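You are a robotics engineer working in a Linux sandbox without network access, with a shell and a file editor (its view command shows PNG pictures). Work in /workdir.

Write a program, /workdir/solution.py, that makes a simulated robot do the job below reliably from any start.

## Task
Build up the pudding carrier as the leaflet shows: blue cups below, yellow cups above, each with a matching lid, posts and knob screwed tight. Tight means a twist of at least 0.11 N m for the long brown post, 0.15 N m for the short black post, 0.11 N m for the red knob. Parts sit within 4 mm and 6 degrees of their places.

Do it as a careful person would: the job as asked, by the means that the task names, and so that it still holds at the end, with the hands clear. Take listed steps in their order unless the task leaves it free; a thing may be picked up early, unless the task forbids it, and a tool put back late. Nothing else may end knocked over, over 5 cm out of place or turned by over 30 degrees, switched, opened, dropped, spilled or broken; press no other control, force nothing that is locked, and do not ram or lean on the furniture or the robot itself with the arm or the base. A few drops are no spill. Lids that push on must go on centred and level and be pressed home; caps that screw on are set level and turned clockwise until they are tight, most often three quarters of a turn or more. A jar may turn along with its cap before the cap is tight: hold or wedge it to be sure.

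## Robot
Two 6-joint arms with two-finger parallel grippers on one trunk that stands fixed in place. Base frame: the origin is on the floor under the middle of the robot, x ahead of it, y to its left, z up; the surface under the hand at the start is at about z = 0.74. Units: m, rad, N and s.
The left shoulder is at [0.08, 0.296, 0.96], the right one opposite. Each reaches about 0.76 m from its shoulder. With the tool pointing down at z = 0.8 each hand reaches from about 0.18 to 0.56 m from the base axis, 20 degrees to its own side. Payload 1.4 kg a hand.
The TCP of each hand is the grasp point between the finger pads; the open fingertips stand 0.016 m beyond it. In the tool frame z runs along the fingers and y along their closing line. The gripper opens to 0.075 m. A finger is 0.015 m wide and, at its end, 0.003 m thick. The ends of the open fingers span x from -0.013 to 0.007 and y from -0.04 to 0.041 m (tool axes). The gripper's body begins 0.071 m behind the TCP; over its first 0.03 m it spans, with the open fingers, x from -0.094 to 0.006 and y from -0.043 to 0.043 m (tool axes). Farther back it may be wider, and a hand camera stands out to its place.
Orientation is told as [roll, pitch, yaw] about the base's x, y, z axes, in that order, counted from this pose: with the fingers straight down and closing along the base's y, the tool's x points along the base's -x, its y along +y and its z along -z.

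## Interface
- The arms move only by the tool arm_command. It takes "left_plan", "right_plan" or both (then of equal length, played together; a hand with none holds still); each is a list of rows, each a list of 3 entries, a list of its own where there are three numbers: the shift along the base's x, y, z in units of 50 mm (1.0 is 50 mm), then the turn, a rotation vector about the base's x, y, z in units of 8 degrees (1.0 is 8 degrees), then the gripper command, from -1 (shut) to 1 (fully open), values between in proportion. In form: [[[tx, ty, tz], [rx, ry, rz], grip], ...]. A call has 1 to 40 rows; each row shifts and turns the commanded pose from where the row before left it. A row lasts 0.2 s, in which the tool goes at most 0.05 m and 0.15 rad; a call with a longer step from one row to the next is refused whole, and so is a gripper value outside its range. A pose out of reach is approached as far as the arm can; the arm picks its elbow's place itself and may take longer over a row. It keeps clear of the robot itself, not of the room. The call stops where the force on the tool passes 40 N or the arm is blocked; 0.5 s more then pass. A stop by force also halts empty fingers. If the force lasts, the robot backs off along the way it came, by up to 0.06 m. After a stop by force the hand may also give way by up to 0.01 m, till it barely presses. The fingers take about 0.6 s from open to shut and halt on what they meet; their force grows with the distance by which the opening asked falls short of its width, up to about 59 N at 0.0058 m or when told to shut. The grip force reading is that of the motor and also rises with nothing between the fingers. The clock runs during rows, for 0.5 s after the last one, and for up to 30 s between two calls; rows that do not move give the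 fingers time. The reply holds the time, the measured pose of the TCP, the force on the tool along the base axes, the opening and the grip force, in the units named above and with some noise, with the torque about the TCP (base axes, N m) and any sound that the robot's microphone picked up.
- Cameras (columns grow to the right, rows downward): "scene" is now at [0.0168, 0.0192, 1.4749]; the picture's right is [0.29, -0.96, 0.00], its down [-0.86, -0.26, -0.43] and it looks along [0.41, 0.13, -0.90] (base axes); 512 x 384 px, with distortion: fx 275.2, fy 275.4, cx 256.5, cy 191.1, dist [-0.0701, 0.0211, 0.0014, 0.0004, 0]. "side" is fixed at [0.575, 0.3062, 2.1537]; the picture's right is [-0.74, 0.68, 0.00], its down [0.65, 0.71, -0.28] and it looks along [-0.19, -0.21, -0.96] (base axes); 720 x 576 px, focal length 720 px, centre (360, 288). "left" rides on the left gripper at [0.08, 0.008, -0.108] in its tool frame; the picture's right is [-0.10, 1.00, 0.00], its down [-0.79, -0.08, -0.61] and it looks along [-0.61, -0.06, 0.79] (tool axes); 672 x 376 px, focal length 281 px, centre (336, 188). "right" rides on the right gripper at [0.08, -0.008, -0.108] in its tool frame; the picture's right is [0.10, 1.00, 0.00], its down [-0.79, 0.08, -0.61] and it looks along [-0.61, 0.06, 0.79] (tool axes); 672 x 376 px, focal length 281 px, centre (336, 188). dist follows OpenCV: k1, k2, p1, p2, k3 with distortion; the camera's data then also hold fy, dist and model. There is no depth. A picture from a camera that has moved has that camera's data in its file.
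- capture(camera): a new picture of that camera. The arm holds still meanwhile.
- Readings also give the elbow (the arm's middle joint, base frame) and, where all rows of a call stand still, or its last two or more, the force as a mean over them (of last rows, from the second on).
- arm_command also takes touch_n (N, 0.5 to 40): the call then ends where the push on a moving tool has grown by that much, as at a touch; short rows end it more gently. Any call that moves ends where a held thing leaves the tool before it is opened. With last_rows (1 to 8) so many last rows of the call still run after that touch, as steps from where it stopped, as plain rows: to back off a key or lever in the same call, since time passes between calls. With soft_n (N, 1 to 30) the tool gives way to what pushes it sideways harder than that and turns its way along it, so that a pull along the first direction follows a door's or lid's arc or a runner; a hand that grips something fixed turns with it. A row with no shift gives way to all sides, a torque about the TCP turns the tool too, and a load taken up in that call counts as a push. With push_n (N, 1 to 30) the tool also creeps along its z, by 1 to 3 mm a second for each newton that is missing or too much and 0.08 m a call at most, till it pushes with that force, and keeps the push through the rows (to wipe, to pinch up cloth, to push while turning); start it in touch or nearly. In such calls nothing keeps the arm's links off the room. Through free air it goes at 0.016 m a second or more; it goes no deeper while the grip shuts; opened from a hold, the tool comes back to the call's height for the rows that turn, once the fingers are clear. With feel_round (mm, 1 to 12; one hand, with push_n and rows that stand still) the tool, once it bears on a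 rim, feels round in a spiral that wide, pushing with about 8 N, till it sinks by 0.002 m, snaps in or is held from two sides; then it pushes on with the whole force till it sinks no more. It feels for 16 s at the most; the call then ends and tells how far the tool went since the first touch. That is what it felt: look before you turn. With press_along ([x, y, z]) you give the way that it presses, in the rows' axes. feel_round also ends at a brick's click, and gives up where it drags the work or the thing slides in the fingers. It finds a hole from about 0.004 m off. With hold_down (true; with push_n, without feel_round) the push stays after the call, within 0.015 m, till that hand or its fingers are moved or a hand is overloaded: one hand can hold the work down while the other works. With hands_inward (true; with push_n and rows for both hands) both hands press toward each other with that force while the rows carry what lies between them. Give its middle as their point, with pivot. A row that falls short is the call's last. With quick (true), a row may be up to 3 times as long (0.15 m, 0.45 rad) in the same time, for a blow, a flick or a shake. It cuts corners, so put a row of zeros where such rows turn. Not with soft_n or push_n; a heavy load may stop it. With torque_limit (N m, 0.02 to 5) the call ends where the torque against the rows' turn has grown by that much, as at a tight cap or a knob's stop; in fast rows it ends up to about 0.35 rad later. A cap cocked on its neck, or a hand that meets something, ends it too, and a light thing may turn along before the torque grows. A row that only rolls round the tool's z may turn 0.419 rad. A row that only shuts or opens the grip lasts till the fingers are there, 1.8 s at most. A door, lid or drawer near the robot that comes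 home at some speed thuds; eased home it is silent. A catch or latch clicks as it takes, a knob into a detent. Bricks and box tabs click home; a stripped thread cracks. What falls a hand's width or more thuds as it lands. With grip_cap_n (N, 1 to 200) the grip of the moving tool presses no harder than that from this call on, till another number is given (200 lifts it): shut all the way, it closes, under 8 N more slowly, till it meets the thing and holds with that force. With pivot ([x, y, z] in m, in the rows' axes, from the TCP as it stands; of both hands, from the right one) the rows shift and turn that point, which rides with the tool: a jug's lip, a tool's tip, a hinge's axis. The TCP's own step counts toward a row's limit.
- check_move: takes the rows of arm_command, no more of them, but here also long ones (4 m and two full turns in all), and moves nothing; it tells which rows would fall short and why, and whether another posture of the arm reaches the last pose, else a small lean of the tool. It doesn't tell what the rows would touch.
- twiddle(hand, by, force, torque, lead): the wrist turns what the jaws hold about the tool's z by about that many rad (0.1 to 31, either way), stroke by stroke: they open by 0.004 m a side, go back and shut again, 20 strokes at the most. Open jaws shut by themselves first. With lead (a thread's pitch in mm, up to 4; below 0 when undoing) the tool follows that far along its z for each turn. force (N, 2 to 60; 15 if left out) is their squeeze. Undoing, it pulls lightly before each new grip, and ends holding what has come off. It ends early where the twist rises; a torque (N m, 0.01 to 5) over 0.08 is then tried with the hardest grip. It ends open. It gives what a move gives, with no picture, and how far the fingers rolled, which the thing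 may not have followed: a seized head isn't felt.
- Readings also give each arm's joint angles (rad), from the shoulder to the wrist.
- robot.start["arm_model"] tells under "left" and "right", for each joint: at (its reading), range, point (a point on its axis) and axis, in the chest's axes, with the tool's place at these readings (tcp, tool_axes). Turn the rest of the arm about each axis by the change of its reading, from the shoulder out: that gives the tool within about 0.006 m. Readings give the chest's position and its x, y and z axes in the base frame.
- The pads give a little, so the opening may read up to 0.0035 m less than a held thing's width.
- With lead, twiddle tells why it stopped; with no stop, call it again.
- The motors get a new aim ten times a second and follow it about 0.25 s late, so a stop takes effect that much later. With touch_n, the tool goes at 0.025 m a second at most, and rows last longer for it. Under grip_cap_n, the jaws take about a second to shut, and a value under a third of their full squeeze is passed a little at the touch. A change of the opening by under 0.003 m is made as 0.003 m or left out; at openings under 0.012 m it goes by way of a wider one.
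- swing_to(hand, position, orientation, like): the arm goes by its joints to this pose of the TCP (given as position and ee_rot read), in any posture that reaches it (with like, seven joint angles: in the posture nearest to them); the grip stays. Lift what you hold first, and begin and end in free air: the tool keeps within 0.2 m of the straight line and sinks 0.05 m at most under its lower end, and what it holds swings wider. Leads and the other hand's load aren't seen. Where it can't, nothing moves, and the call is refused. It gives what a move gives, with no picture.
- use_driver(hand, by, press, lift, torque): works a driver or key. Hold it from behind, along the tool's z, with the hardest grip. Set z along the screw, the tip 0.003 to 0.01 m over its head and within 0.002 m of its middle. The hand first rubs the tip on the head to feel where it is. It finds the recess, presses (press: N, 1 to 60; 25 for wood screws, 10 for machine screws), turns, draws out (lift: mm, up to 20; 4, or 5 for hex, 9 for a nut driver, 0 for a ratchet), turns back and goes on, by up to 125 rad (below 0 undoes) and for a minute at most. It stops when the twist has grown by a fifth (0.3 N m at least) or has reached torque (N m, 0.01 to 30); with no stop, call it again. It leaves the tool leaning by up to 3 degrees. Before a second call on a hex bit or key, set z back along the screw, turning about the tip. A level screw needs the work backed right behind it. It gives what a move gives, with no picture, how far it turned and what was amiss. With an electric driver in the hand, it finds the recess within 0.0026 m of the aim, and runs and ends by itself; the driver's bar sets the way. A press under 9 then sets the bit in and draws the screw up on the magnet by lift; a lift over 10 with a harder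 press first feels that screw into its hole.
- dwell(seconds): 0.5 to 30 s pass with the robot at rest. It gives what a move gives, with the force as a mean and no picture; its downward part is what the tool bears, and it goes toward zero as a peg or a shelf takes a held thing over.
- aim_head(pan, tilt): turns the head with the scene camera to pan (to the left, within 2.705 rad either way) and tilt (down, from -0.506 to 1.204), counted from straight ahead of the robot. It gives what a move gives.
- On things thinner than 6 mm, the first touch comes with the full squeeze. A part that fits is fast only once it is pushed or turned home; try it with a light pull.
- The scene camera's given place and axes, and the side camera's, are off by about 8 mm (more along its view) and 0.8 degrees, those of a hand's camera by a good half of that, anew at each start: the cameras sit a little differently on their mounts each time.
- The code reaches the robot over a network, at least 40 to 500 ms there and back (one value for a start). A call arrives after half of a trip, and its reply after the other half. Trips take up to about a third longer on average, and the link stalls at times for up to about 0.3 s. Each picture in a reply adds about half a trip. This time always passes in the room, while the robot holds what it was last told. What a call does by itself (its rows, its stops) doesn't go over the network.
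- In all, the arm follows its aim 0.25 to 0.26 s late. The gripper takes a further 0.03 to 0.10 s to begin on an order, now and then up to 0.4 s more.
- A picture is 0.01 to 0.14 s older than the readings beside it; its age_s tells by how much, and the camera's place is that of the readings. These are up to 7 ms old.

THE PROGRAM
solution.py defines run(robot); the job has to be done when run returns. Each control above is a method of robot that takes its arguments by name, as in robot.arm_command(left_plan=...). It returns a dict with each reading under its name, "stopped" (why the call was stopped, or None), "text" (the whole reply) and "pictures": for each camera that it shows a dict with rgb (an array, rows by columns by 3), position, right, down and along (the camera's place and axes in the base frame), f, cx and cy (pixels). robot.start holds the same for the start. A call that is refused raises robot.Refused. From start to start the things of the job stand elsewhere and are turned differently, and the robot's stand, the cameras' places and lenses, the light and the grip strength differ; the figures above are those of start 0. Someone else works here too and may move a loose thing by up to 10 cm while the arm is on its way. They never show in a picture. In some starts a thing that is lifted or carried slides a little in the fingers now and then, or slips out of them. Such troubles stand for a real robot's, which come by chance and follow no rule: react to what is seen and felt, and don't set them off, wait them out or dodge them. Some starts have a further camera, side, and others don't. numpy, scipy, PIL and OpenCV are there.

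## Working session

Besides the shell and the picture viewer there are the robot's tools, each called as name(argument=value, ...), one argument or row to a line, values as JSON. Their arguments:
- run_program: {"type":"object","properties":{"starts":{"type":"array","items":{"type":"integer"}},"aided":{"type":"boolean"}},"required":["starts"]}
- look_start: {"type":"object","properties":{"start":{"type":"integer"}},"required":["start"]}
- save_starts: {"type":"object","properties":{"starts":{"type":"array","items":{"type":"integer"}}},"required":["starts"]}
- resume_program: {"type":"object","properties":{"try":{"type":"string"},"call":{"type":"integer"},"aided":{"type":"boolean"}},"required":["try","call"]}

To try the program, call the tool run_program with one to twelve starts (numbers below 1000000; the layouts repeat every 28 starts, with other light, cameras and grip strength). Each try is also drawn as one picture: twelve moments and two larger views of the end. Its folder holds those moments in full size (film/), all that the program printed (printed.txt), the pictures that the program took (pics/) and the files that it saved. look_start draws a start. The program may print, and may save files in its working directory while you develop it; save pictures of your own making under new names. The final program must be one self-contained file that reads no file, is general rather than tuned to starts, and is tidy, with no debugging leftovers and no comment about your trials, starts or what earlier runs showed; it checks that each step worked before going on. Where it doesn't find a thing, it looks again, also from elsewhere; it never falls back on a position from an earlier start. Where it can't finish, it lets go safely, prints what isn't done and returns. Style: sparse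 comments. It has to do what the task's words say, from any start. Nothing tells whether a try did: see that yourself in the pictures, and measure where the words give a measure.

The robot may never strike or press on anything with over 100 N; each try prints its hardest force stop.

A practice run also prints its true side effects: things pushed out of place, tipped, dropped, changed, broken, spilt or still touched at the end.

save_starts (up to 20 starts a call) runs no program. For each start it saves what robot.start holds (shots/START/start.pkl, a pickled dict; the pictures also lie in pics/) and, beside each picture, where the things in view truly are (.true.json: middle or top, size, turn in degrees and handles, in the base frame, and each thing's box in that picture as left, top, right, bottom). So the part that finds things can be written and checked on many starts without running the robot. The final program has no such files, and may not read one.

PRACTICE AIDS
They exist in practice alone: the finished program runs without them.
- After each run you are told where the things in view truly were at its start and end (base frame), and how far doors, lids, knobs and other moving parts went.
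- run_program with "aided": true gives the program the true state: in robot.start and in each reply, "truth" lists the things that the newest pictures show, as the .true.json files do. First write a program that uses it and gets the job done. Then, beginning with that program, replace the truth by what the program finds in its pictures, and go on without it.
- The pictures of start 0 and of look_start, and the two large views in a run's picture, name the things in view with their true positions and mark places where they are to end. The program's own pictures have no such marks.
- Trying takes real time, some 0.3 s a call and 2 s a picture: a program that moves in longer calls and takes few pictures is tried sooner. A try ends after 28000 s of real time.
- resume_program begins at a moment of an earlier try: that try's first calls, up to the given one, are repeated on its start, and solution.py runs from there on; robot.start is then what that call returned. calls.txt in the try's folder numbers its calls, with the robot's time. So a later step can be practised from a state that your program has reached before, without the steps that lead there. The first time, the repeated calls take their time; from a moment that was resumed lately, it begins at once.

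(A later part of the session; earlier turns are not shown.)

```bash
cd /workdir/src; cat world.py
```

```text
from see import *

STAND = box((-0.2, 0.162), (-0.43, 0.43), (0.6, 0.865))
WORK_AREA = np.array([(0.14, -0.64, 0.72), (0.8, 0.64, 0.85)])
DEGREE = np.pi / 180

# How a joint's true angle differs from its reading (mrad, mean and spread): an offset, sag per N m,
# backlash by the last direction, wind-up per 10 mrad of lag, and a part that drifts as the arm moves.
BEND_MEAN = np.array([[0, 0, 0, -20, 0, 0], [0, 0.8, 0, 5.5, 10, 0], [-1, -0.1, -0.2, -0.3, -0.7, -0.5],
                      [-3, -0.4, -0.2, -0.1, -1, -0.3], [0] * 6]) / 1000
BEND_SPREAD = np.array([[20, 20, 20, 45, 30, 30], [0, 1.2, 1.5, 5, 6, 3], [1] * 6, [2, 1, 1, 1, 1, 1], [1, 1, 1, 1.5, 1.5, 1.5]]) / 1000


def spread_of(shift, turn):
    return np.diag(np.r_[np.ones(3) * shift, np.ones(3) * turn] ** 2)


def tilt_of(T):
    return np.arccos(np.clip(T[..., 2, 2], -1, 1))


class Node:
    """An estimated pose T, in the room or riding on a parent, with six slots in the filter's state."""

    def __init__(self, T, slot, parent=None):
        self.T, self.slot, self.parent = T, slot, parent

    @property
    def pose(self):
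        return self.T if self.parent is None else self.parent.pose @ self.T

    def twists(self, size):
        J = np.zeros((6, size)) if self.parent is None else self.parent.twists(size)
        J[:, self.slot] = adjoint(self.pose)
        return J


class Thing(Node):
    def __init__(self, kind, T, slot):
        super().__init__(T, slot)
        self.kind, self.shape = kind, kind.shape
        self.sightings, self.seen_at, self.settled, self.fit = 0, -1, False, None

    @property
    def placed(self):
        return isinstance(self.parent, Thing)

    @property
    def held(self):
        return isinstance(self.parent, ArmModel)

    @property
    def middle(self):
        return apply(self.pose, self.shape.middle)


class ArmModel:
    """Where an arm truly is, given its readings."""

    def __init__(self, hand, world):
        self.hand, self.bend, self.slot = hand, BEND_MEAN.copy(), world.allot(np.diag(BEND_SPREAD.ravel() ** 2))
        self.shoulder = pose(None, (0.06, 0.3 * SIDE[hand], SHOULDER_Z))
        self.root = Node(self.shoulder, world.allot(spread_of(0.006, 0.009)))
        self.camera = Node(camera_mount(hand), world.allot(spread_of([0.003, 0.003, 0.006], 0.006)), self)
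        self.q, self.way, self.lag, self.width = None, np.zeros(6), np.zeros(6), 0.075

    @property
    def placement(self):
        return self.root.T @ inv(self.shoulder)

    @property
    def pose(self):
        return self.tool

    def joints(self, T):
        """The readings at which the tool truly has the poses T, and the room to the joints' limits."""
        return ik(self.hand, inv(self.placement) @ T, self.error)

    def tools(self, q):
        return self.placement @ fk(self.hand, q + self.error)

    def refresh(self):
        self.load = np.array([np.ones(6), gravity_torques(self.hand, self.q), self.way, 100 * np.clip(self.lag, -0.02, 0.02), np.ones(6)])
        self.error = (self.bend * self.load).sum(0)
        points, axes, T = chain(self.hand, self.q + self.error)
        self.points, self.axes, self.tool = apply(self.placement, points), axes @ self.root.T[:3, :3].T, self.placement @ T

    def twists(self, size):
        J = self.root.twists(size)
        J[:, self.slot] = np.tile(np.c_[np.cross(self.points, self.axes), self.axes].T, len(self.load)) * self.load.ravel()
        return J

    def blocks(self):
        ends = apply(self.placement, link_ends(self.hand, self.q + self.error))
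        links = [(Block(rod(a, b, r + 0.008)), np.eye(4)) for a, b, r in zip(ends, ends[1:], LINK_RADII)]
        return hand_blocks(self.tool, self.width), links


class World:
    """One Kalman filter over the arms' errors, the cameras' mounts and the poses of all things."""

    def __init__(self):
        self.P, self.things, self.spare, self.lenses, self.clock = np.zeros((0, 0)), [], [], {}, 0
        self.arms = {hand: ArmModel(hand, self) for hand in SIDE}
        self.head, self.head_given = Node(np.eye(4), self.allot(spread_of(0.008, 0.012))), np.eye(4)

    def allot(self, spread):
        if self.spare:
            slot = self.spare.pop()
            self.P[slot], self.P[:, slot] = 0, 0
        else:
            slot = slice(len(self.P), len(self.P) + len(spread))
            self.P = np.pad(self.P, (0, len(spread)))
        self.P[slot, slot] = spread
        return slot

    def of(self, name):
        return [t for t in self.things if t.kind.name == name]

    def forget(self, thing):
        self.things.remove(thing)
        self.spare.append(thing.slot)

    def loosen(self, node, shift, turn):
        self.P[node.slot, node.slot] += spread_of(shift, turn)

    def reset(self, thing, T, spread):
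        self.P[thing.slot], self.P[:, thing.slot] = 0, 0
        self.P[thing.slot, thing.slot] = spread
        thing.T, thing.settled = T, False

    def spread(self, node, frame=None):
        """The covariance of a node's pose in its own axes, relative to another node or to the room."""
        A = self.relative(node, frame)
        return A @ self.P @ A.T

    def relative(self, node, frame):
        J = node.twists(len(self.P)) - (0 if frame is None else frame.twists(len(self.P)))
        return adjoint(inv(node.pose)) @ J

    def hand_over(self, thing, parent):
        """Lets a thing ride on an arm or on another thing, or with None stand in the room."""
        T, F = thing.pose, np.eye(len(self.P))
        F[thing.slot] = self.relative(thing, parent)
        self.P = F @ self.P @ F.T
        thing.parent, thing.T, thing.settled = parent, T if parent is None else inv(parent.pose) @ T, False

    def move_arm(self, hand, q, lag, width):
        arm = self.arms[hand]
        if arm.q is not None:
            step = q - arm.q
            arm.way = np.clip(arm.way + np.sign(step) * np.maximum(np.abs(step) - 0.002, 0) / 0.002, -1, 1)
            keep = np.exp(-np.linalg.norm(step) / 0.6 - np.minimum(np.abs(step), 0.02) * 2)
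            drift = slice(arm.slot.stop - 6, arm.slot.stop)
            arm.bend[-1] *= keep
            self.P[drift] *= keep[:, None]
            self.P[:, drift] *= keep
            self.P[drift, drift] += np.diag((1 - keep ** 2) * BEND_SPREAD[-1] ** 2)
        arm.q, arm.lag, arm.width = q, lag, width
        arm.refresh()

    def shift(self, dx):
        for arm in self.arms.values():
            arm.bend += dx[arm.slot].reshape(arm.bend.shape)
        for node in [self.head, *self.things, *(n for arm in self.arms.values() for n in (arm.root, arm.camera))]:
            node.T = nudged(node.T, dx[node.slot])
        for arm in self.arms.values():
            arm.refresh()

    def measure(self, node, frame, T, H, g=0, noise=0):
        """Takes in that node has the pose T in frame, with information H, pull g and an added covariance."""
        total = np.zeros(len(self.P))
        for _ in range(3):
            A = self.relative(node, frame)
            gain = self.P @ A.T @ np.linalg.inv(np.eye(6) + H @ (A @ self.P @ A.T + noise))
            expected = node.pose if frame is None else inv(frame.pose) @ node.pose
            step = gain @ (g + H @ (between(expected, T) + A @ total)) - total
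            self.shift(step)
            total += step
            if np.abs(step).max() < 0.004:
                break
        self.P -= gain @ H @ A @ self.P
        self.P = (self.P + self.P.T) / 2

    def pin(self, node, frame, T, spreads):
        """Takes in that node is at T in frame, as far as the six spreads tell; its turn about its own axis stays."""
        now = node.pose if frame is None else inv(frame.pose) @ node.pose
        turn = inv(T) @ now
        self.measure(node, frame, T @ pose(rot(2, np.arctan2(turn[1, 0], turn[0, 0]))), np.diag(np.power(spreads, -2.0)))

    def settle(self, thing):
        """A thing that stands nearly upright and nearly on the board or table does so exactly."""
        T, spread = thing.pose, np.sqrt(np.diag(self.spread(thing)))
        level = min((BOARD, TABLE), key=lambda z: abs(z - T[2, 3]))
        sure = spread[2] < 0.003 and spread[3:5].max() < 4 * DEGREE
        if sure and tilt_of(T) < 5 * DEGREE and abs(T[2, 3] - level) < 0.0035:
            self.pin(thing, None, pose(None, (*T[:2, 3], level)), [1, 1, 0.0006, 0.006, 0.006, 9])
            thing.settled = True

    def open_view(self, name, picture):
        if name not in self.lenses:
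            self.lenses[name] = Lens(picture)
        view = View(picture, self.lenses[name])
        if name in SIDE:
            arm = self.arms[name]
            view.camera = arm.camera
            arm.q = ik(name, given_camera(picture) @ inv(camera_mount(name)))[0]
            arm.refresh()
            if np.trace(self.P[arm.camera.slot, arm.camera.slot][:3, :3]) > 0.002 ** 2:
                self.find_mount(view, arm)
        else:
            view.camera, step = self.head, inv(self.head_given) @ given_camera(picture)
            self.head.T, self.head_given = self.head.T @ step, given_camera(picture)
            turn = np.linalg.norm(log_rot(step[:3, :3]))
            self.loosen(self.head, 0.0003 + 0.005 * min(turn, 1), 0.0005 + 0.008 * min(turn, 1))
        back = inv(view.camera.pose)
        view.add_cover([(Block(STAND), back)], 6)
        for hand, arm in self.arms.items():
            own, links = ([(block, back @ T) for block, T in blocks] for blocks in arm.blocks())
            if hand == name:
                view.add_cover(own[:len(FINGER_BLOCKS) + 2], 2)
            else:
                view.add_cover(own + links, 5)
        return view

    def find_mount(self, view, arm):
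        """Measures how a camera sits on its hand from the outline of the fingers."""
        prior = inv(arm.camera.T)
        edges = view.finger_edges(arm.width, prior)
        shifts = box(*(np.arange(-n, n + 1, 2) for n in (10, 10, 16))) / 1000
        uv, dark = view.lens.pixels(apply(prior, edges.X) + shifts[:, None]), cv2.GaussianBlur(view.planes[DARK], (0, 0), 1.5)
        step = np.clip(sample(dark, uv - 3 * edges.normal) - sample(dark, uv + 3 * edges.normal), -0.4, 0.4)
        fingers = Node(np.eye(4), slice(0, 0), arm)
        fingers.twists = arm.twists
        fit = view.fit(lambda T: view.finger_edges(arm.width, T), prior, self.spread(fingers, arm.camera), (6, 4, 3, 2, 2),
                       shifted(prior, shifts[step.mean(1).argmax()]))
        if fit and fit.share > 0.5:
            self.measure(fingers, arm.camera, fit.T, fit.H / 4, fit.g / 4, spread_of(0.0005, 0.002))

    def others(self, view, thing, T):
        """The other things that may overlap with one at T in the picture, as (shape, pose in the camera's frame)."""
        back, middle, out = inv(view.camera.pose), apply(T, thing.shape.middle), []
        for other in self.things:
            there = apply(back, other.middle)
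            apart = np.arccos(np.clip(unit(middle) @ unit(there), -1, 1))
            if other is not thing and apart < 1.3 * (thing.shape.reach / np.linalg.norm(middle) + other.shape.reach / np.linalg.norm(there)) + 0.05:
                out.append((other.shape, back @ other.pose))
        return out

    @staticmethod
    def view_noise(shape, T):
        """What a single view can't tell about a pose however many edges it shows, in the thing's own axes."""
        middle = apply(T, shape.middle)
        far, sight = np.linalg.norm(middle), unit(middle) @ T[:3, :3]
        noise = spread_of(0.0001 + 0.0009 * far, 0.0007 * far / shape.reach + 0.001)
        noise[:3, :3] += np.outer(sight, sight) * (0.002 * far + 0.0006 * far ** 2 / shape.reach) ** 2
        lever = adjoint(pose(None, shape.middle))
        return lever @ noise @ lever.T

    def attempt(self, view, thing, prior, spread, start=None):
        """Fits a thing in a view from a prior pose in the camera's frame; the fit gets a score from 0 to 1."""
        shape, T = thing.shape, prior if start is None else start
        far = max(np.linalg.norm(apply(T, shape.middle)), 0.05)
        doubt = view.lens.f[0] / far * np.sqrt(np.trace(spread[:3, :3]) + shape.reach ** 2 * np.trace(spread[3:5, 3:5]))
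        size = view.lens.f[0] * shape.radius / far
        if start is None and doubt > 6:
            T = view.slide(shape, T, min(3 * doubt, 70))[0]
        spans = [s for s in (12, 8, 5, 3) if s <= max(3, min(3 * doubt, 0.3 * size + 2))] + [2, 2]
        others = self.others(view, thing, T)
        fit = view.fit(lambda T: view.edges(shape, T, others), prior, spread + self.view_noise(shape, T), spans, T)
        if fit:
            fit.likeness = view.likeness(thing.kind, fit.T, others)
            fit.score, fit.size = 0.65 * fit.share + 0.35 * fit.likeness, size
        return fit

    def accept(self, view, thing, fit):
        self.measure(thing, view.camera, fit.T, fit.H / 3, fit.g / 3, self.view_noise(thing.shape, fit.T))
        if fit.size > 12 and fit.count > 25:
            thing.sightings, thing.seen_at, thing.fit = thing.sightings + 1, self.clock, fit
        if thing.parent is None and not (thing.settled or thing.kind.name == "base"):
            self.settle(thing)

    def showing(self, view, thing):
        """The share of a thing's outline that the view should show."""
        T = inv(view.camera.pose) @ thing.pose
        middle = apply(T, thing.shape.middle)
        if middle[2] < 0.03 or not view.lens.inside(view.lens.pixels(middle), -view.lens.f[0] * thing.shape.reach / middle[2]):
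            return 0.0
        X = apply(T, thing.shape.contours(inv(T)[:3, 3], 0.006)[:, :3])
        free = view.free(view.lens.pixels(X), X[:, 2]) & (X[:, 2] > 0.03)
        return (free & (cast_all(self.others(view, thing, T), X / np.maximum(X[:, 2:], 1e-3))[0] > X[:, 2] - 0.002)).mean()

    def track(self, view, thing):
        """Follows a known thing in a view. One that has plainly gone from its place is forgotten."""
        showing = self.showing(view, thing)
        if showing < (0.12 if thing.kind.folds else 0.3):
            return
        prior = inv(view.camera.pose) @ thing.pose
        spread = self.spread(thing, view.camera)
        fit = self.attempt(view, thing, prior, spread)
        score = fit.score if fit else 0
        if not (thing.sightings or thing.kind.folds or thing.parent):
            if fit and fit.size > 12 and showing > 0.55:
                view.doubtful.append((thing, score, fit.likeness))
            return
        if score < 0.72 and (fit is None or fit.size > 12):
            wide = spread_of([0.005, 0.005, 0], [0, 0, 8 * DEGREE]) if thing.kind.name == "base" else spread_of(0.005, 8 * DEGREE)
            second = self.attempt(view, thing, prior, spread + wide)
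            if second and second.count > 25 and second.score > max(score + 0.12, 0.62):
                self.P[thing.slot, thing.slot] += wide
                fit, score, thing.settled = second, second.score, False
        if score > 0.55:
            self.accept(view, thing, fit)
        elif showing > 0.55 and thing.parent is None and thing.kind.name != "base":
            view.doubtful.append((thing, score, view.likeness(thing.kind, prior, self.others(view, thing, prior))))

    def guesses(self, view, kind, uv):
        """The ways in which a thing may rest at a pixel, as (pose, spread)."""
        camera = view.camera.pose
        ray, out = camera[:3, :3] @ view.lens.rays(uv), []
        for rest in kind.rests:
            if rest == 0:
                ways = [(rot(2, a), BOARD - 0.003) for a in np.arange(4 if kind.folds else 1) * np.pi / 6]
                spread = spread_of([0.03, 0.03, 0.006], [0.05, 0.05, 0.3 * bool(kind.folds)])
            else:
                ways = [(rot(2, a) @ rot(1, rest), 0.748) for a in np.arange(12 if rest < 3 else 1) * np.pi / 6]
                spread = spread_of([0.03, 0.03, 0.006], [0.2, 0.2, 0])
            for R, level in ways:
                height = level - kind.shape.lowest(rest) + R[2] @ kind.shape.middle
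                middle = camera[:3, 3] + ray * (height - camera[2, 3]) / ray[2]
                T, S = pose(R, middle - R @ kind.shape.middle), spread.copy()
                S[:3, :3] = R.T @ S[:3, :3] @ R
                lever = adjoint(pose(None, kind.shape.middle))
                out.append((T, lever @ S @ lever.T, rest))
        return out

    def identify(self, view, kinds, uv, planes):
        """The best explanation of a patch of paint: (fit, thing, spread) or None."""
        back, tries = inv(view.camera.pose), []
        J = view.camera.twists(len(self.P))
        unsure = J @ self.P @ J.T
        for kind in kinds:
            ranked = []
            for T, spread, rest in self.guesses(view, kind, uv):
                span = view.lens.f[0] * kind.shape.reach / max(apply(back @ T, kind.shape.middle)[2], 0.05) * 0.7
                start, score = view.slide(kind.shape, back @ T, span, planes)
                ranked.append((score, rest, Thing(kind, T, None), spread, start))
            ranked.sort(key=lambda r: -r[0])
            tries += [r for r in ranked if r[1] == 0][:2] + [r for r in ranked if r[1] > 0][:4]
        best = None
        for _, rest, thing, spread, start in sorted(tries, key=lambda r: r[1] > 0):
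            A = adjoint(inv(thing.T))
            fit = self.attempt(view, thing, back @ thing.T, spread + A @ unsure @ A.T, start)
            if fit and fit.count > 14:
                there = view.camera.pose @ fit.T
                low = there[2, 3] + thing.shape.lowest(tilt_of(there))
                fit.rank = fit.score + 0.05 * np.log(fit.count) + 0.02 * (rest == 0) - 0.05 * (rest > 2)
                fit.rank -= 20 * max(abs(low - 0.747) - 0.018, 0) + 0.5 * max(abs(tilt_of(there) - rest) - 0.25, 0)
                if best is None or fit.rank > best[0].rank:
                    best = fit, thing, spread
                if fit.score > 0.9 and fit.size > 14:
                    break
        return best if best and best[0].score > 0.62 and best[0].likeness > 0.45 and best[0].rank > 0.78 else None

    def unexplained(self, view):
        """The pixels of the work area that show no known thing, and how many metres each spans."""
        camera = view.camera.pose
        rays = view.lens.grid @ camera[:3, :3].T.astype(np.float32)
        depth = (0.765 - camera[2, 3]) / np.minimum(rays[..., 2], -1e-3)
        spots = camera[:3, 3] + rays * depth[..., None]
        free = ((spots > WORK_AREA[0]) & (spots < WORK_AREA[1])).all(-1) & (view.cover > 8) & (depth < 1.1)
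        for thing in self.things:
            self.explain(view, thing, free)
        return free, depth / view.lens.f[0]

    @staticmethod
    def explain(view, thing, free):
        T = inv(view.camera.pose) @ thing.pose
        if apply(T, thing.shape.middle)[2] > 0.02:
            window, paint, empty = view.render(thing.shape, T, (), 4, 2)
            if empty.size:
                area = free[window[0].start:window[0].stop, window[1].start:window[1].stop]
                covered = cv2.dilate((~empty).astype(np.uint8), np.ones((3, 3))).repeat(2, 0).repeat(2, 1)
                area &= covered[:area.shape[0], :area.shape[1]] == 0

    def discover(self, view, kinds):
        free, scale = self.unexplained(view)
        for paint in dict.fromkeys(kind.paint for kind in kinds):
            group = [kind for kind in kinds if kind.paint == paint]
            radius = min(kind.shape.radius for kind in group)
            fresh, failures = free.copy(), 0
            while failures < 3 and fresh.any():
                size = max(int(radius / np.median(scale[fresh])), 2)
                mask = ((view.planes[paint] > 0.5) & fresh & free).astype(np.float32)
                dense = cv2.blur(cv2.blur(mask, (size + 1,) * 2), (size + 1,) * 2) * mask
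                y, x = np.unravel_index(dense.argmax(), dense.shape)
                if dense[y, x] < 0.25:
                    break
                planes = {p: np.where(free, plane, np.minimum(plane, 0.4)) for p, plane in view.planes.items()}
                found = self.identify(view, group, np.array([x, y], float), planes)
                if found and self.admit(view, *found):
                    self.explain(view, found[1], free)
                else:
                    failures += 1
                fresh &= np.hypot(*np.ogrid[-y:fresh.shape[0] - y, -x:fresh.shape[1] - x]) > (0.5 if found else 1.3) * size

    def admit(self, view, fit, thing, spread):
        middle = apply(view.camera.pose @ fit.T, thing.shape.middle)
        if box_distance(middle, *WORK_AREA) > 0 or any(t.shape.distance(apply(inv(t.pose), middle)) < 0.004 for t in self.things):
            return False
        if thing.kind.name == "base":
            thing.T, spread = pose(thing.T[:3, :3], (*thing.T[:2, 3], BOARD)), spread_of([0.03, 0.03, 1e-4], [1e-4, 1e-4, 0.3])
        thing.slot = self.allot(spread)
        self.things.append(thing)
        self.accept(view, thing, fit)
        return True

    def wanted(self):
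        """The kinds of which fewer things are known for sure than there are."""
        return [kind for kind in KINDS.values() if sum(t.sightings > 1 for t in self.of(kind.name)) < kind.count]

    def observe(self, name, picture, only=None):
        self.clock += 1
        view = self.open_view(name, picture)
        view.doubtful, eye = [], view.camera.pose[:3, 3]
        things = [t for t in self.things if only is None or t in only]
        for thing in sorted(things, key=lambda t: (t.kind.name != "base", not t.placed, np.linalg.norm(t.middle - eye) / t.shape.radius)):
            self.track(view, thing)
        for thing, score, likeness in view.doubtful:
            self.reconsider(view, thing, score, likeness)
        if only is None:
            self.discover(view, [kind for kind in self.wanted() if not (kind.folds and self.of(kind.name))])
        return view

    def reconsider(self, view, thing, score, likeness):
        """A thing doesn't look as expected: it lies another way, or it has gone."""
        self.things.remove(thing)
        kinds = [kind for kind in KINDS.values() if kind.paint == thing.kind.paint and kind.name != "base"]
        uv = view.lens.pixels(apply(inv(view.camera.pose), thing.middle))
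        free = self.unexplained(view)[0]
        planes = {p: np.where(free, plane, np.minimum(plane, 0.4)) for p, plane in view.planes.items()}
        found = self.identify(view, kinds, uv, planes)
        if (found and found[0].size > 12 and self.admit(view, *found)) or likeness < 0.1 or thing.sightings == 0 and score < 0.4:
            self.spare.append(thing.slot)
        else:
            self.things.append(thing)
```

```bash
cd /workdir/src; cat plan.py look.py
```

```text
from move import *

TURNS = np.arange(24) * 15 * DEGREE
SLANTS = np.arange(-150, 161, 10) * DEGREE
# Where the middle of the held band lies on the pad (tool x, z), and what such a shallow grip costs.
PAD_SPOTS = np.array([(-2, 0, 1), (-1, 0, 6), (0.5, 0, 10), (3.5, 0, 11), (1.5, 0, 12.5)]) / 1000
PAD_COSTS = np.array([0, 0.15, 0.5, 0.8, 0.9])
STAND_OFF, LIFT, REGRASP_COST = 0.055, 0.035, 4.0
PAPER_CELL, PAPER_CORNER = 0.005, np.array([0.0, -0.8])


def shortage(value, least, plenty):
    """A cost that is 0 from plenty on, 1 at least and endless below."""
    return np.where(value < least, np.inf, np.clip((plenty - value) / (plenty - least), 0, 1) ** 2)


def opening_for(width):
    return np.minimum(width + 0.018, MAX_OPENING)


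class Grips:
    """All ways to hold a kind of thing: tool poses in its frame, by turn about its axis and by class."""

    def __init__(self, kind):
        poses, widths, costs, slants = [], [], [], []
        for (height, width), slant in itertools.product(kind.grips, SLANTS):
            found = 0
            for spot, cost in zip(PAD_SPOTS, PAD_COSTS):
                T = tool_pose((0, 0, height), TURNS, slant) @ pose(None, -spot)
                shut, wide = (kind.shape.distance(apply(P, hand_centres(w))) - HAND_BALLS[:, 3]
                              for P, w in ((T, width + 0.008), (np.r_[T, backed(T, 0.012)], opening_for(width))))
                fits = np.minimum(shut.min(1), wide.min(1).reshape(2, -1).min(0)) > 0.001
                if fits.any() and found < 3:
                    found += fits.all()
                    poses.append(T), widths.append(width), slants.append(slant), costs.append(np.where(fits, cost + 0.5 * (slant < -0.05), np.inf))
        self.poses, self.widths, self.costs, self.slants = map(np.array, (poses, widths, costs, slants))


def hand_centres(width):
    return HAND_BALLS[:, :3] + HAND_BALLS[:, 4:] * np.reshape(width, np.shape(width) + (1, 1)) / 2 * [0, 1, 0]


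class Planner:
    def __init__(self, world):
        self.world, self.paper, self.home = world, np.ones((2, 2)), None
        self.grips = {name: Grips(kind) for name, kind in KINDS.items() if len(kind.grips)}
        self.skins = {name: kind.shape.skin(0.007 if kind.folds else 0.005) for name, kind in KINDS.items()}
        self.parked = {hand: ik(hand, tool_pose((0.26, 0.36 * side, 1.01)))[0] for hand, side in SIDE.items()}

    @property
    def base(self):
        """Where the base stood at first."""
        if self.home is not None:
            return self.home
        return self.world.of("base")[0].pose[:3, 3] if self.world.of("base") else np.array([0.46, 0, BOARD])

    def board(self):
        return np.array([(-0.181, -0.381, -0.05), (0.141, 0.381, 0)]) + (*self.base[:2], BOARD)

    def map_paper(self, view):
        """Maps the leaflets that stand behind the board, from a picture taken from above."""
        x, y = np.mgrid[0:1.2:PAPER_CELL, PAPER_CORNER[1]:0.8:PAPER_CELL]
        X = apply(inv(view.camera.pose), np.stack([x, y, TABLE + 0 * x], -1))
        white = view.planes[WHITE] * (view.cover > 8)
        for thing in self.world.things:
            self.world.explain(view, thing, seen := np.ones(white.shape, bool))
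            white = white * seen
        uv = view.lens.pixels(X)
        paper = (sample(white, uv) > 0.5) & view.lens.inside(uv) & (x > self.board()[1, 0] + 0.015)
        paper = cv2.morphologyEx(cv2.morphologyEx(paper.astype(np.uint8), cv2.MORPH_OPEN, np.ones((3, 3))), cv2.MORPH_CLOSE, np.ones((15, 15)))
        self.paper = cv2.distanceTransform(1 - paper, cv2.DIST_L2, 5) * PAPER_CELL

    def balls(self, hand, q, width):
        arm = self.world.arms[hand]
        T, (links, radii) = arm.tools(q), link_balls(hand, q + arm.error)
        fingers = hand_centres(width) @ T[..., :3, :3].swapaxes(-1, -2) + T[..., None, :3, 3]
        return np.concatenate([fingers, apply(arm.placement, links)], -2), np.r_[HAND_BALLS[:, 3], radii], T

    def held_by(self, hand):
        return next((t for t in self.world.things if t.parent is self.world.arms[hand]), None)

    def room_distance(self, X, skip=()):
        """The distance from points to the furniture and to the things that aren't in a hand."""
        cell = np.clip((X[..., :2] - PAPER_CORNER) / PAPER_CELL, 0, np.array(self.paper.shape) - 1).astype(int)
        d = np.minimum.reduce([X[..., 2] - TABLE, box_distance(X, *self.board()), self.base[1] + 0.6 - X[..., 1],
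                               self.paper[cell[..., 0], cell[..., 1]] - 0.012 + np.maximum(X[..., 2] - 1.1, 0)])
        for thing in self.world.things:
            if not thing.held and thing not in skip:
                near = ((X - thing.middle) ** 2).sum(-1) < (thing.shape.reach + 0.07) ** 2
                d[near] = np.minimum(d[near], thing.shape.distance(apply(inv(thing.pose), X[near])))
        return d

    def clearance(self, hand, q, width, skip=(), loaded=False, alone=False):
        """The least gap round an arm at readings q (n, 6); alone takes the other arm as parked."""
        X, radii, T = self.balls(hand, q, width)
        own = np.arange(len(radii)) < len(HAND_BALLS)
        held = self.held_by(hand) if loaded else None
        if held:
            skin = apply(held.T, self.skins[held.kind.name])
            X, radii, own = np.concatenate([X, apply(T, skin)], 1), np.r_[radii, np.zeros(len(skin))], np.r_[own, np.ones(len(skin), bool)]
        gap = np.minimum(self.room_distance(X, skip), box_distance(X, STAND[0], STAND[-1]) - 0.004) - radii
        column = np.array([0.06, 0.3 * SIDE[hand], 0.95])
        gap[:, own] = np.minimum(gap[:, own], np.linalg.norm(X[:, own] - column, axis=-1) - 0.1 - radii[own])
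        other = other_than(hand)
        arm = self.world.arms[other]
        Y, sizes, _ = self.balls(other, self.parked[other] if alone else arm.q, arm.width)
        Y, sizes = Y[sizes > 0.004], sizes[sizes > 0.004] + 0.012
        if self.held_by(other) and not alone:
            skin = apply(self.held_by(other).pose, self.skins[self.held_by(other).kind.name][::3])
            Y, sizes = np.r_[Y, skin], np.r_[sizes, np.full(len(skin), 0.005)]
        near = box_distance(X, Y.min(0), Y.max(0)) < 0.14
        if near.any():
            gap[near] = np.minimum(gap[near], (cdist(X[near], Y) - sizes).min(1) - np.broadcast_to(radii, near.shape)[near])
        return gap.min(1)

    def ease(self, hand, T):
        """Readings for tool poses and the cost of their nearness to the arm's limits."""
        q, room = self.world.arms[hand].joints(T)
        return q, 1.5 * shortage(room, 0.03, 0.25) + 2 * shortage(q[..., 2] - ELBOW_BEND, 0.12, 0.6)

    def lifted(self, hand, T, height=LIFT):
        """Poses above T; at the end of the arm's reach also nearer to its shoulder."""
        out = (T[..., :3, 3] - self.world.arms[hand].shoulder[:3, 3]) * (1, 1, 0)
        far = np.clip((np.linalg.norm(out, axis=-1, keepdims=True) - 0.64) / 0.04, 0, 1)
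        return shifted(T, height * (UP - 0.5 * far * unit(out)))

    def grip_costs(self, hand, thing, T):
        """The cost of each class and turn of grip on a thing at the pose T, for taking it or leaving it there."""
        grips = self.grips[thing.kind.name]
        tools = T @ grips.poses
        stages = [tools, backed(tools, STAND_OFF), self.lifted(hand, tools), backed(tools, 0.02)]
        qs, eases = zip(*(self.ease(hand, stage) for stage in stages))
        cost = eases[0] + 0.3 * (eases[1] + eases[2]) + 0.6 * (1 + tools[..., 2, 2]) + grips.costs / 2
        widths = np.broadcast_to(opening_for(grips.widths)[:, None], cost.shape)
        for q, least, plenty in ((qs[0], 0.0012, 0.006), (qs[3], 0.003, 0.012), (qs[1], 0.006, 0.02), (qs[2], 0.003, 0.015)):
            ok = np.isfinite(cost)
            if ok.any():
                cost[ok] += shortage(self.clearance(hand, q[ok], widths[ok], [thing], alone=True), least, plenty)
        return cost

    def best_by_class(self, kind, cost):
        """What leaving a thing costs for each grip, given that it may be turned as far as its symmetry allows."""
        folds = kind.folds or len(TURNS)
        return np.tile(cost.reshape(len(cost), folds, -1).min(1), folds)

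    def spots(self, thing):
        """Free places on the board to put a thing down for a new grip."""
        low, high = self.board()
        X = np.mgrid[max(low[0] + 0.04, 0.27):high[0] - 0.04:0.01, low[1] + 0.05:high[1] - 0.05:0.01].reshape(2, -1).T
        others = [t for t in self.world.things if t is not thing and not t.held]
        free = np.min([cdist(X, apply(t.pose, self.skins[t.kind.name][::5])[:, :2]).min(1) for t in others], 0)
        value, out = np.minimum(free, 0.085) - 0.12 * np.maximum(X[:, 0] - 0.4, 0), []
        for y in (0.22, 0, -0.22):
            best = (value - 0.12 * np.abs(X[:, 1] - y)).argmax()
            if free[best] > thing.shape.radius + 0.012 and not any(np.linalg.norm(X[best] - p) < 0.05 for p in out):
                out.append(X[best])
        return out

    def resting_poses(self, thing):
        shape, out = thing.shape, []
        for spot, lean in itertools.product(self.spots(thing), thing.kind.leans):
            for yaw in np.arange(8 if lean else 1) * np.pi / 4:
                R = rot(2, yaw) @ rot(1, lean)
                T = pose(R, np.r_[spot - (R @ shape.middle)[:2], BOARD - shape.lowest(lean)])
                if self.room_distance(apply(T, self.skins[thing.kind.name]) + 0.008 * UP, [thing]).min() > 0.007:
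                    out.append(T)
        return out

    def route(self, thing, goal):
        """The first leg of the cheapest way to bring a thing to its goal: (cost, hand, class, turn, pose to leave it in)."""
        poses = [thing.pose, goal]
        tables = [{hand: self.grip_costs(hand, thing, T) for hand in SIDE} for T in poses]

        def leg(i, j):
            best = (np.inf,)
            for hand in SIDE:
                cost = tables[i][hand] + self.best_by_class(thing.kind, tables[j][hand])
                best = min(best, (cost.min(), hand, *np.unravel_index(cost.argmin(), cost.shape), j))
            return best

        best = leg(0, 1)
        if best[0] > REGRASP_COST + 2:
            poses += self.resting_poses(thing)
            tables += [{hand: self.grip_costs(hand, thing, T) for hand in SIDE} for T in poses[2:]]
            stops = range(2, len(poses))
            toll = {i: REGRASP_COST + (tilt_of(poses[i]) > 0.1) for i in stops}
            rest = {i: leg(i, 1)[0] + toll[i] for i in stops}
            for _ in range(2):
                rest = {i: min([rest[i]] + [leg(i, j)[0] + toll[i] + rest[j] for j in stops if np.isfinite(rest[j])]) for i in stops}
            for i in stops:
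                first = leg(0, i)
                best = min(best, (first[0] + rest[i], *first[1:]))
        return (*best[:4], poses[best[4]]) if np.isfinite(best[0]) else None

    def leaving(self, hand, thing, goal, hover, bonus=None):
        """The best turn of a held thing's goal pose, for setting it down from hover above and drawing back."""
        arm = self.world.arms[hand]
        count = thing.kind.folds or 72
        goals = goal @ pose(rot(2, np.arange(count) * 2 * np.pi / count))
        tools = goals @ inv(thing.T)
        cost = np.zeros(count)
        for T, least, plenty in ((tools, 0.0005, 0.008), (shifted(tools, hover * UP), 0.003, 0.015), (backed(tools, 0.04), 0.003, 0.015)):
            q, ease = self.ease(hand, T)
            cost += ease / 2 + shortage(self.clearance(hand, q, opening_for(arm.width), [thing], alone=True), least, plenty)
        cost += 0.3 * np.abs(q[:, 4:]).sum(1) - (0 if bonus is None else bonus(tools))
        return goals[cost.argmin()] if np.isfinite(cost.min()) else None

    def strokes(self, thing, height, width, hands=SIDE):
        """The best way to turn an upright thing: a hand, a tool pose and how far it may swing clockwise from there."""
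        angles, best = np.arange(72) * -5 * DEGREE, (0,)
        middle = apply(thing.pose, (0, 0, height))
        for hand, slant in itertools.product(hands, np.arange(0, 56, 5) * DEGREE):
            T = swung(tool_pose(middle, 0, slant) @ pose(None, -PAD_SPOTS[1]), middle, angles)
            q, room = self.world.arms[hand].joints(T)
            ok = (room > 0.1) & (q[:, 2] - ELBOW_BEND > 0.4)
            if ok.any():
                ok[ok] = self.clearance(hand, q[ok], width + 0.014, [thing], alone=True) > 0.008
            for first in np.flatnonzero(ok & ~np.roll(ok, 1)):
                span = min(np.roll(ok, -first).argmin() - 1, 30) * 5 * DEGREE
                start = first + (np.roll(ok, -first).argmin() - 1 - round(span / DEGREE / 5)) // 2
                best = max(best, (span - 1.5 * slant, hand, T[start % 72], span), key=lambda way: way[0])
        return best[1:]

    def shortfall(self, hand, path, width):
        """How far a path falls short of keeping 2 cm from everything, or of gaining on the gaps at its ends."""
        T = fk(hand, path)
        gone = np.r_[0, np.cumsum(np.linalg.norm(np.diff(T[:, :3, 3], axis=0), axis=1) + 0.1 * np.abs(np.diff(path, axis=0)).max(1))]
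        gap = self.clearance(hand, path, width, loaded=True)
        wanted, needed = (np.minimum(most, np.minimum(gap[0] + gain * gone, gap[-1] + gain * (gone[-1] - gone)) - 0.002)
                          for most, gain in ((0.02, 0.15), (0.008, 0.03)))
        return max((wanted - gap).max(), 0) if (gap >= needed).all() else np.inf

    def joined(self, hand, a, b, level):
        """Readings from a to b, along the tool's straight line if level asks for it and the arm can."""
        arm = self.world.arms[hand]
        A, B = arm.tools(a), arm.tools(b)
        count = int(np.linalg.norm((B - A)[:3, 3]) / 0.012 + np.abs(b - a).max() / 0.08) + 2
        if level:
            q, room = arm.joints(line(A, B, count))
            if room.min() > min(room[0], room[-1], 0.04) - 0.01 and np.abs(np.diff(q, axis=0)).max() < 0.2:
                return q
        return np.linspace(a, b, count)

    def raised(self, hand, q, height):
        """Readings that have the hand that much higher, drawn in toward the shoulder as far as it has to be."""
        arm = self.world.arms[hand]
        T = arm.tools(q)
        inward = unit((arm.shoulder[:3, 3] - T[:3, 3]) * (1, 1, 0))
        options, room = arm.joints(np.array([shifted(T, height * (UP + k * inward)) for k in (0, 0.3, 0.7, 1.2)]))
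        ok = np.flatnonzero((room > 0.03) & (options[:, 2] > ELBOW_BEND + 0.15))
        return options[ok[0]] if len(ok) else q - (0, height / 0.45, 0, 0, 0, 0)

    def transit(self, hand, goal, width):
        """Paths, to be played one after the other, that bring the arm to the readings goal; or None."""
        arm = self.world.arms[hand]
        start, heights = arm.q, (arm.tool[2, 3], arm.tools(goal)[2, 3])
        ways = [[]]
        for level in max(heights) + np.array([0.0, 0.03, 0.06, 0.1, 0.15, 0.2]):
            ways.append([self.raised(hand, q, level - z) for q, z in zip((start, goal), heights) if level - z > 0.005])
        back = arm.joints(backed(arm.tool, 0.05))
        spare = np.random.default_rng(self.world.clock).normal(0, 0.3, (30, 6)) + (start + goal + self.parked[hand]) / 3
        for first in ([], [back[0]] if back[1] > 0.02 else []):
            ways += [first + [self.raised(hand, (first or [start])[0], 0.06), via, self.raised(hand, goal, 0.08)]
                     for via in np.clip([self.parked[hand], *spare], Q_LOW + 0.3, Q_HIGH - 0.1)]
        best, least = None, np.inf
        for count, vias in enumerate(ways):
            stops = [start, *vias, goal]
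            paths = [self.joined(hand, a, b, True) for a, b in zip(stops, stops[1:])]
            short = self.shortfall(hand, np.concatenate(paths), width)
            if short < least - 0.001:
                best, least = paths, short
            if least <= 0.001 * max(count - 6, 0):
                break
        return best

    def viewpoints(self, hand, point, distances, dislike=None, skip=()):
        """Readings from which the hand's camera has a clear view of a point, best first; dislike rates the lines of sight."""
        arm = self.world.arms[hand]
        yaw, tilt, far = box(TURNS, np.arange(-20, 75, 10) * DEGREE, distances).T
        T = tool_pose((0, 0, 0), yaw, tilt)
        sight = T[:, :3, :3] @ (-np.sin(0.37), 0, np.cos(0.37))
        T = shifted(T, point - sight * far[:, None] - T[:, :3, :3] @ arm.camera.T[:3, 3])
        q, cost = self.ease(hand, T)
        cost = cost + 0.3 * np.abs(q - arm.q).sum(1) + 4 * far + (0 if dislike is None else dislike(sight))
        order = [i for i in np.argsort(cost)[:250] if np.isfinite(cost[i])]
        if not order:
            return []
        q, cost, sight, far = q[order], cost[order], sight[order], far[order]
        cost += shortage(self.clearance(hand, q, MAX_OPENING, loaded=True), 0.015, 0.035)
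        rays = point - sight[:, None] * (0.02 + np.linspace(0, 1, 14) * (far[:, None] - 0.02))[..., None]
        other = other_than(hand)
        Y, sizes, _ = self.balls(other, self.world.arms[other].q, self.world.arms[other].width)
        hidden = np.minimum((cdist(rays.reshape(-1, 3), Y) - sizes).min(1).reshape(rays.shape[:2]), self.room_distance(rays, skip))
        cost += 2 * shortage(np.minimum(hidden, box_distance(rays, STAND[0], STAND[-1])).min(1), 0.001, 0.012)
        return [q[i] for i in np.argsort(cost) if np.isfinite(cost[i])]
from plan import *
from devview import say  #dev


class Scout:
    """Gets the arms about and keeps the picture of the world up to date."""

    def __init__(self, robot):
        self.robot, self.world = robot, World()
        self.drives = {hand: Drive(robot, self.world, hand) for hand in SIDE}
        self.planner = Planner(self.world)

    def look(self, camera, only=None):
        view = self.world.observe(camera, self.robot.capture(camera=camera)["pictures"][camera], only)
        self.robot.drawn(self.world, view)  #dev
        return view

    def parked(self, hand):
        return np.abs(self.world.arms[hand].q - self.planner.parked[hand]).max() < 0.06

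    def park(self, hand):
        if not self.parked(hand):
            self.travel(hand, self.planner.parked[hand], make_way=False)

    def travel(self, hand, q, width=None, make_way=True):
        """Takes an arm through free air to the readings q, with the other arm out of the way if need be."""
        drive = self.drives[hand]
        span = max(drive.arm.width, width or 0)
        paths = self.planner.transit(hand, q, span)
        if make_way and (paths is None or len(paths) > 3) and not self.parked(other_than(hand)):
            self.park(other_than(hand))
            paths = self.planner.transit(hand, q, span)
        if paths is None:
            raise Setback(f"no free way for the {hand} arm")
        drive.follow(*paths)
        if width and abs(width - drive.opening) > 0.001:
            drive.open(width)

    def view_from(self, hand, point, distances, dislike=None, skip=(), only=None):
        """Looks at a point with a hand's camera; tells whether there was a place to do so from."""
        for q in self.planner.viewpoints(hand, point, distances, dislike, skip)[:3]:
            if self.planner.transit(hand, q, self.world.arms[hand].width) is not None:
                self.travel(hand, q, make_way=False)
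                self.look(hand, only)
                return True
        return False

    def overview(self, pan=0.0, tilt=1.05):
        self.robot.aim_head(pan=pan, tilt=tilt)
        return self.look("scene")

    def survey(self):
        """Finds the base and the parts. The same pictures tell where the arms truly are."""
        world, planner = self.world, self.planner
        for camera in ("scene", "left", "right"):
            world.observe(camera, self.robot.start["pictures"][camera])
        for hand in SIDE:
            self.park(hand)
        for pan in (0.0, 0.5, -0.5):
            view = self.overview(pan)
            if world.of("base"):
                break
        planner.map_paper(view)
        for hand, side in SIDE.items():
            for x, y, far, heading in ((0, 0, 0.26, 0), (0.08, 0.25, 0.27, -0.5), (-0.1, 0.3, 0.26, 0.5), (-0.12, 0.05, 0.25, -0.9), (0, 0, 0.2, -0.8)):
                wish = np.array([np.cos(heading), side * np.sin(heading), -1.3])
                self.view_from(hand, planner.base + (x, side * y, 0.02), [far, far + 0.03], lambda sight: 3 * (1 - sight @ unit(wish)), world.things)
            self.confirm(hand)
            self.park(hand)
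        if not world.of("base"):
            raise Setback("the base is nowhere to be seen")
        planner.home = planner.base

    def nearer_hand(self, point):
        return "left" if point[1] > 0 else "right"

    def confirm(self, hand):
        """Takes a closer look at what has only been glimpsed on a hand's side."""
        tried = []
        while True:
            unsure = [t for t in self.world.things if t.sightings < 2 and t.parent is None and self.nearer_hand(t.middle) == hand
                      and sum(np.linalg.norm(t.middle - p) < 0.03 for p in tried) < 2]
            if not unsure:
                return
            thing = min(unsure, key=lambda t: np.linalg.norm(t.middle - self.world.arms[hand].tool[:3, 3]))
            last = self.world.arms[hand].camera.pose[:3, 3]
            tried.append(thing.middle)
            self.view_from(hand, thing.middle, [0.2, 0.24, 0.28], lambda sight: 2 * (sight @ unit(tried[-1] - last)) ** 8, [thing])

    def search(self, name):
        """Looks all over the work area till a loose thing of some kind turns up."""
        def found():
            return [t for t in self.world.of(name) if not t.placed and t.sightings]

        for hand in SIDE:
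            self.park(hand)
        self.overview()
        for hand, side in SIDE.items():
            self.confirm(hand)
            for x, y in itertools.product((-0.15, 0.02, 0.17), (0.08, 0.27, 0.46)):
                if not found():
                    self.view_from(hand, self.planner.base + (x, side * y, 0.01), [0.22, 0.26, 0.3], None, self.world.things)
                    self.confirm(hand)
            if found():
                return
            self.park(hand)
        raise Setback(f"no {name} is to be seen")
```

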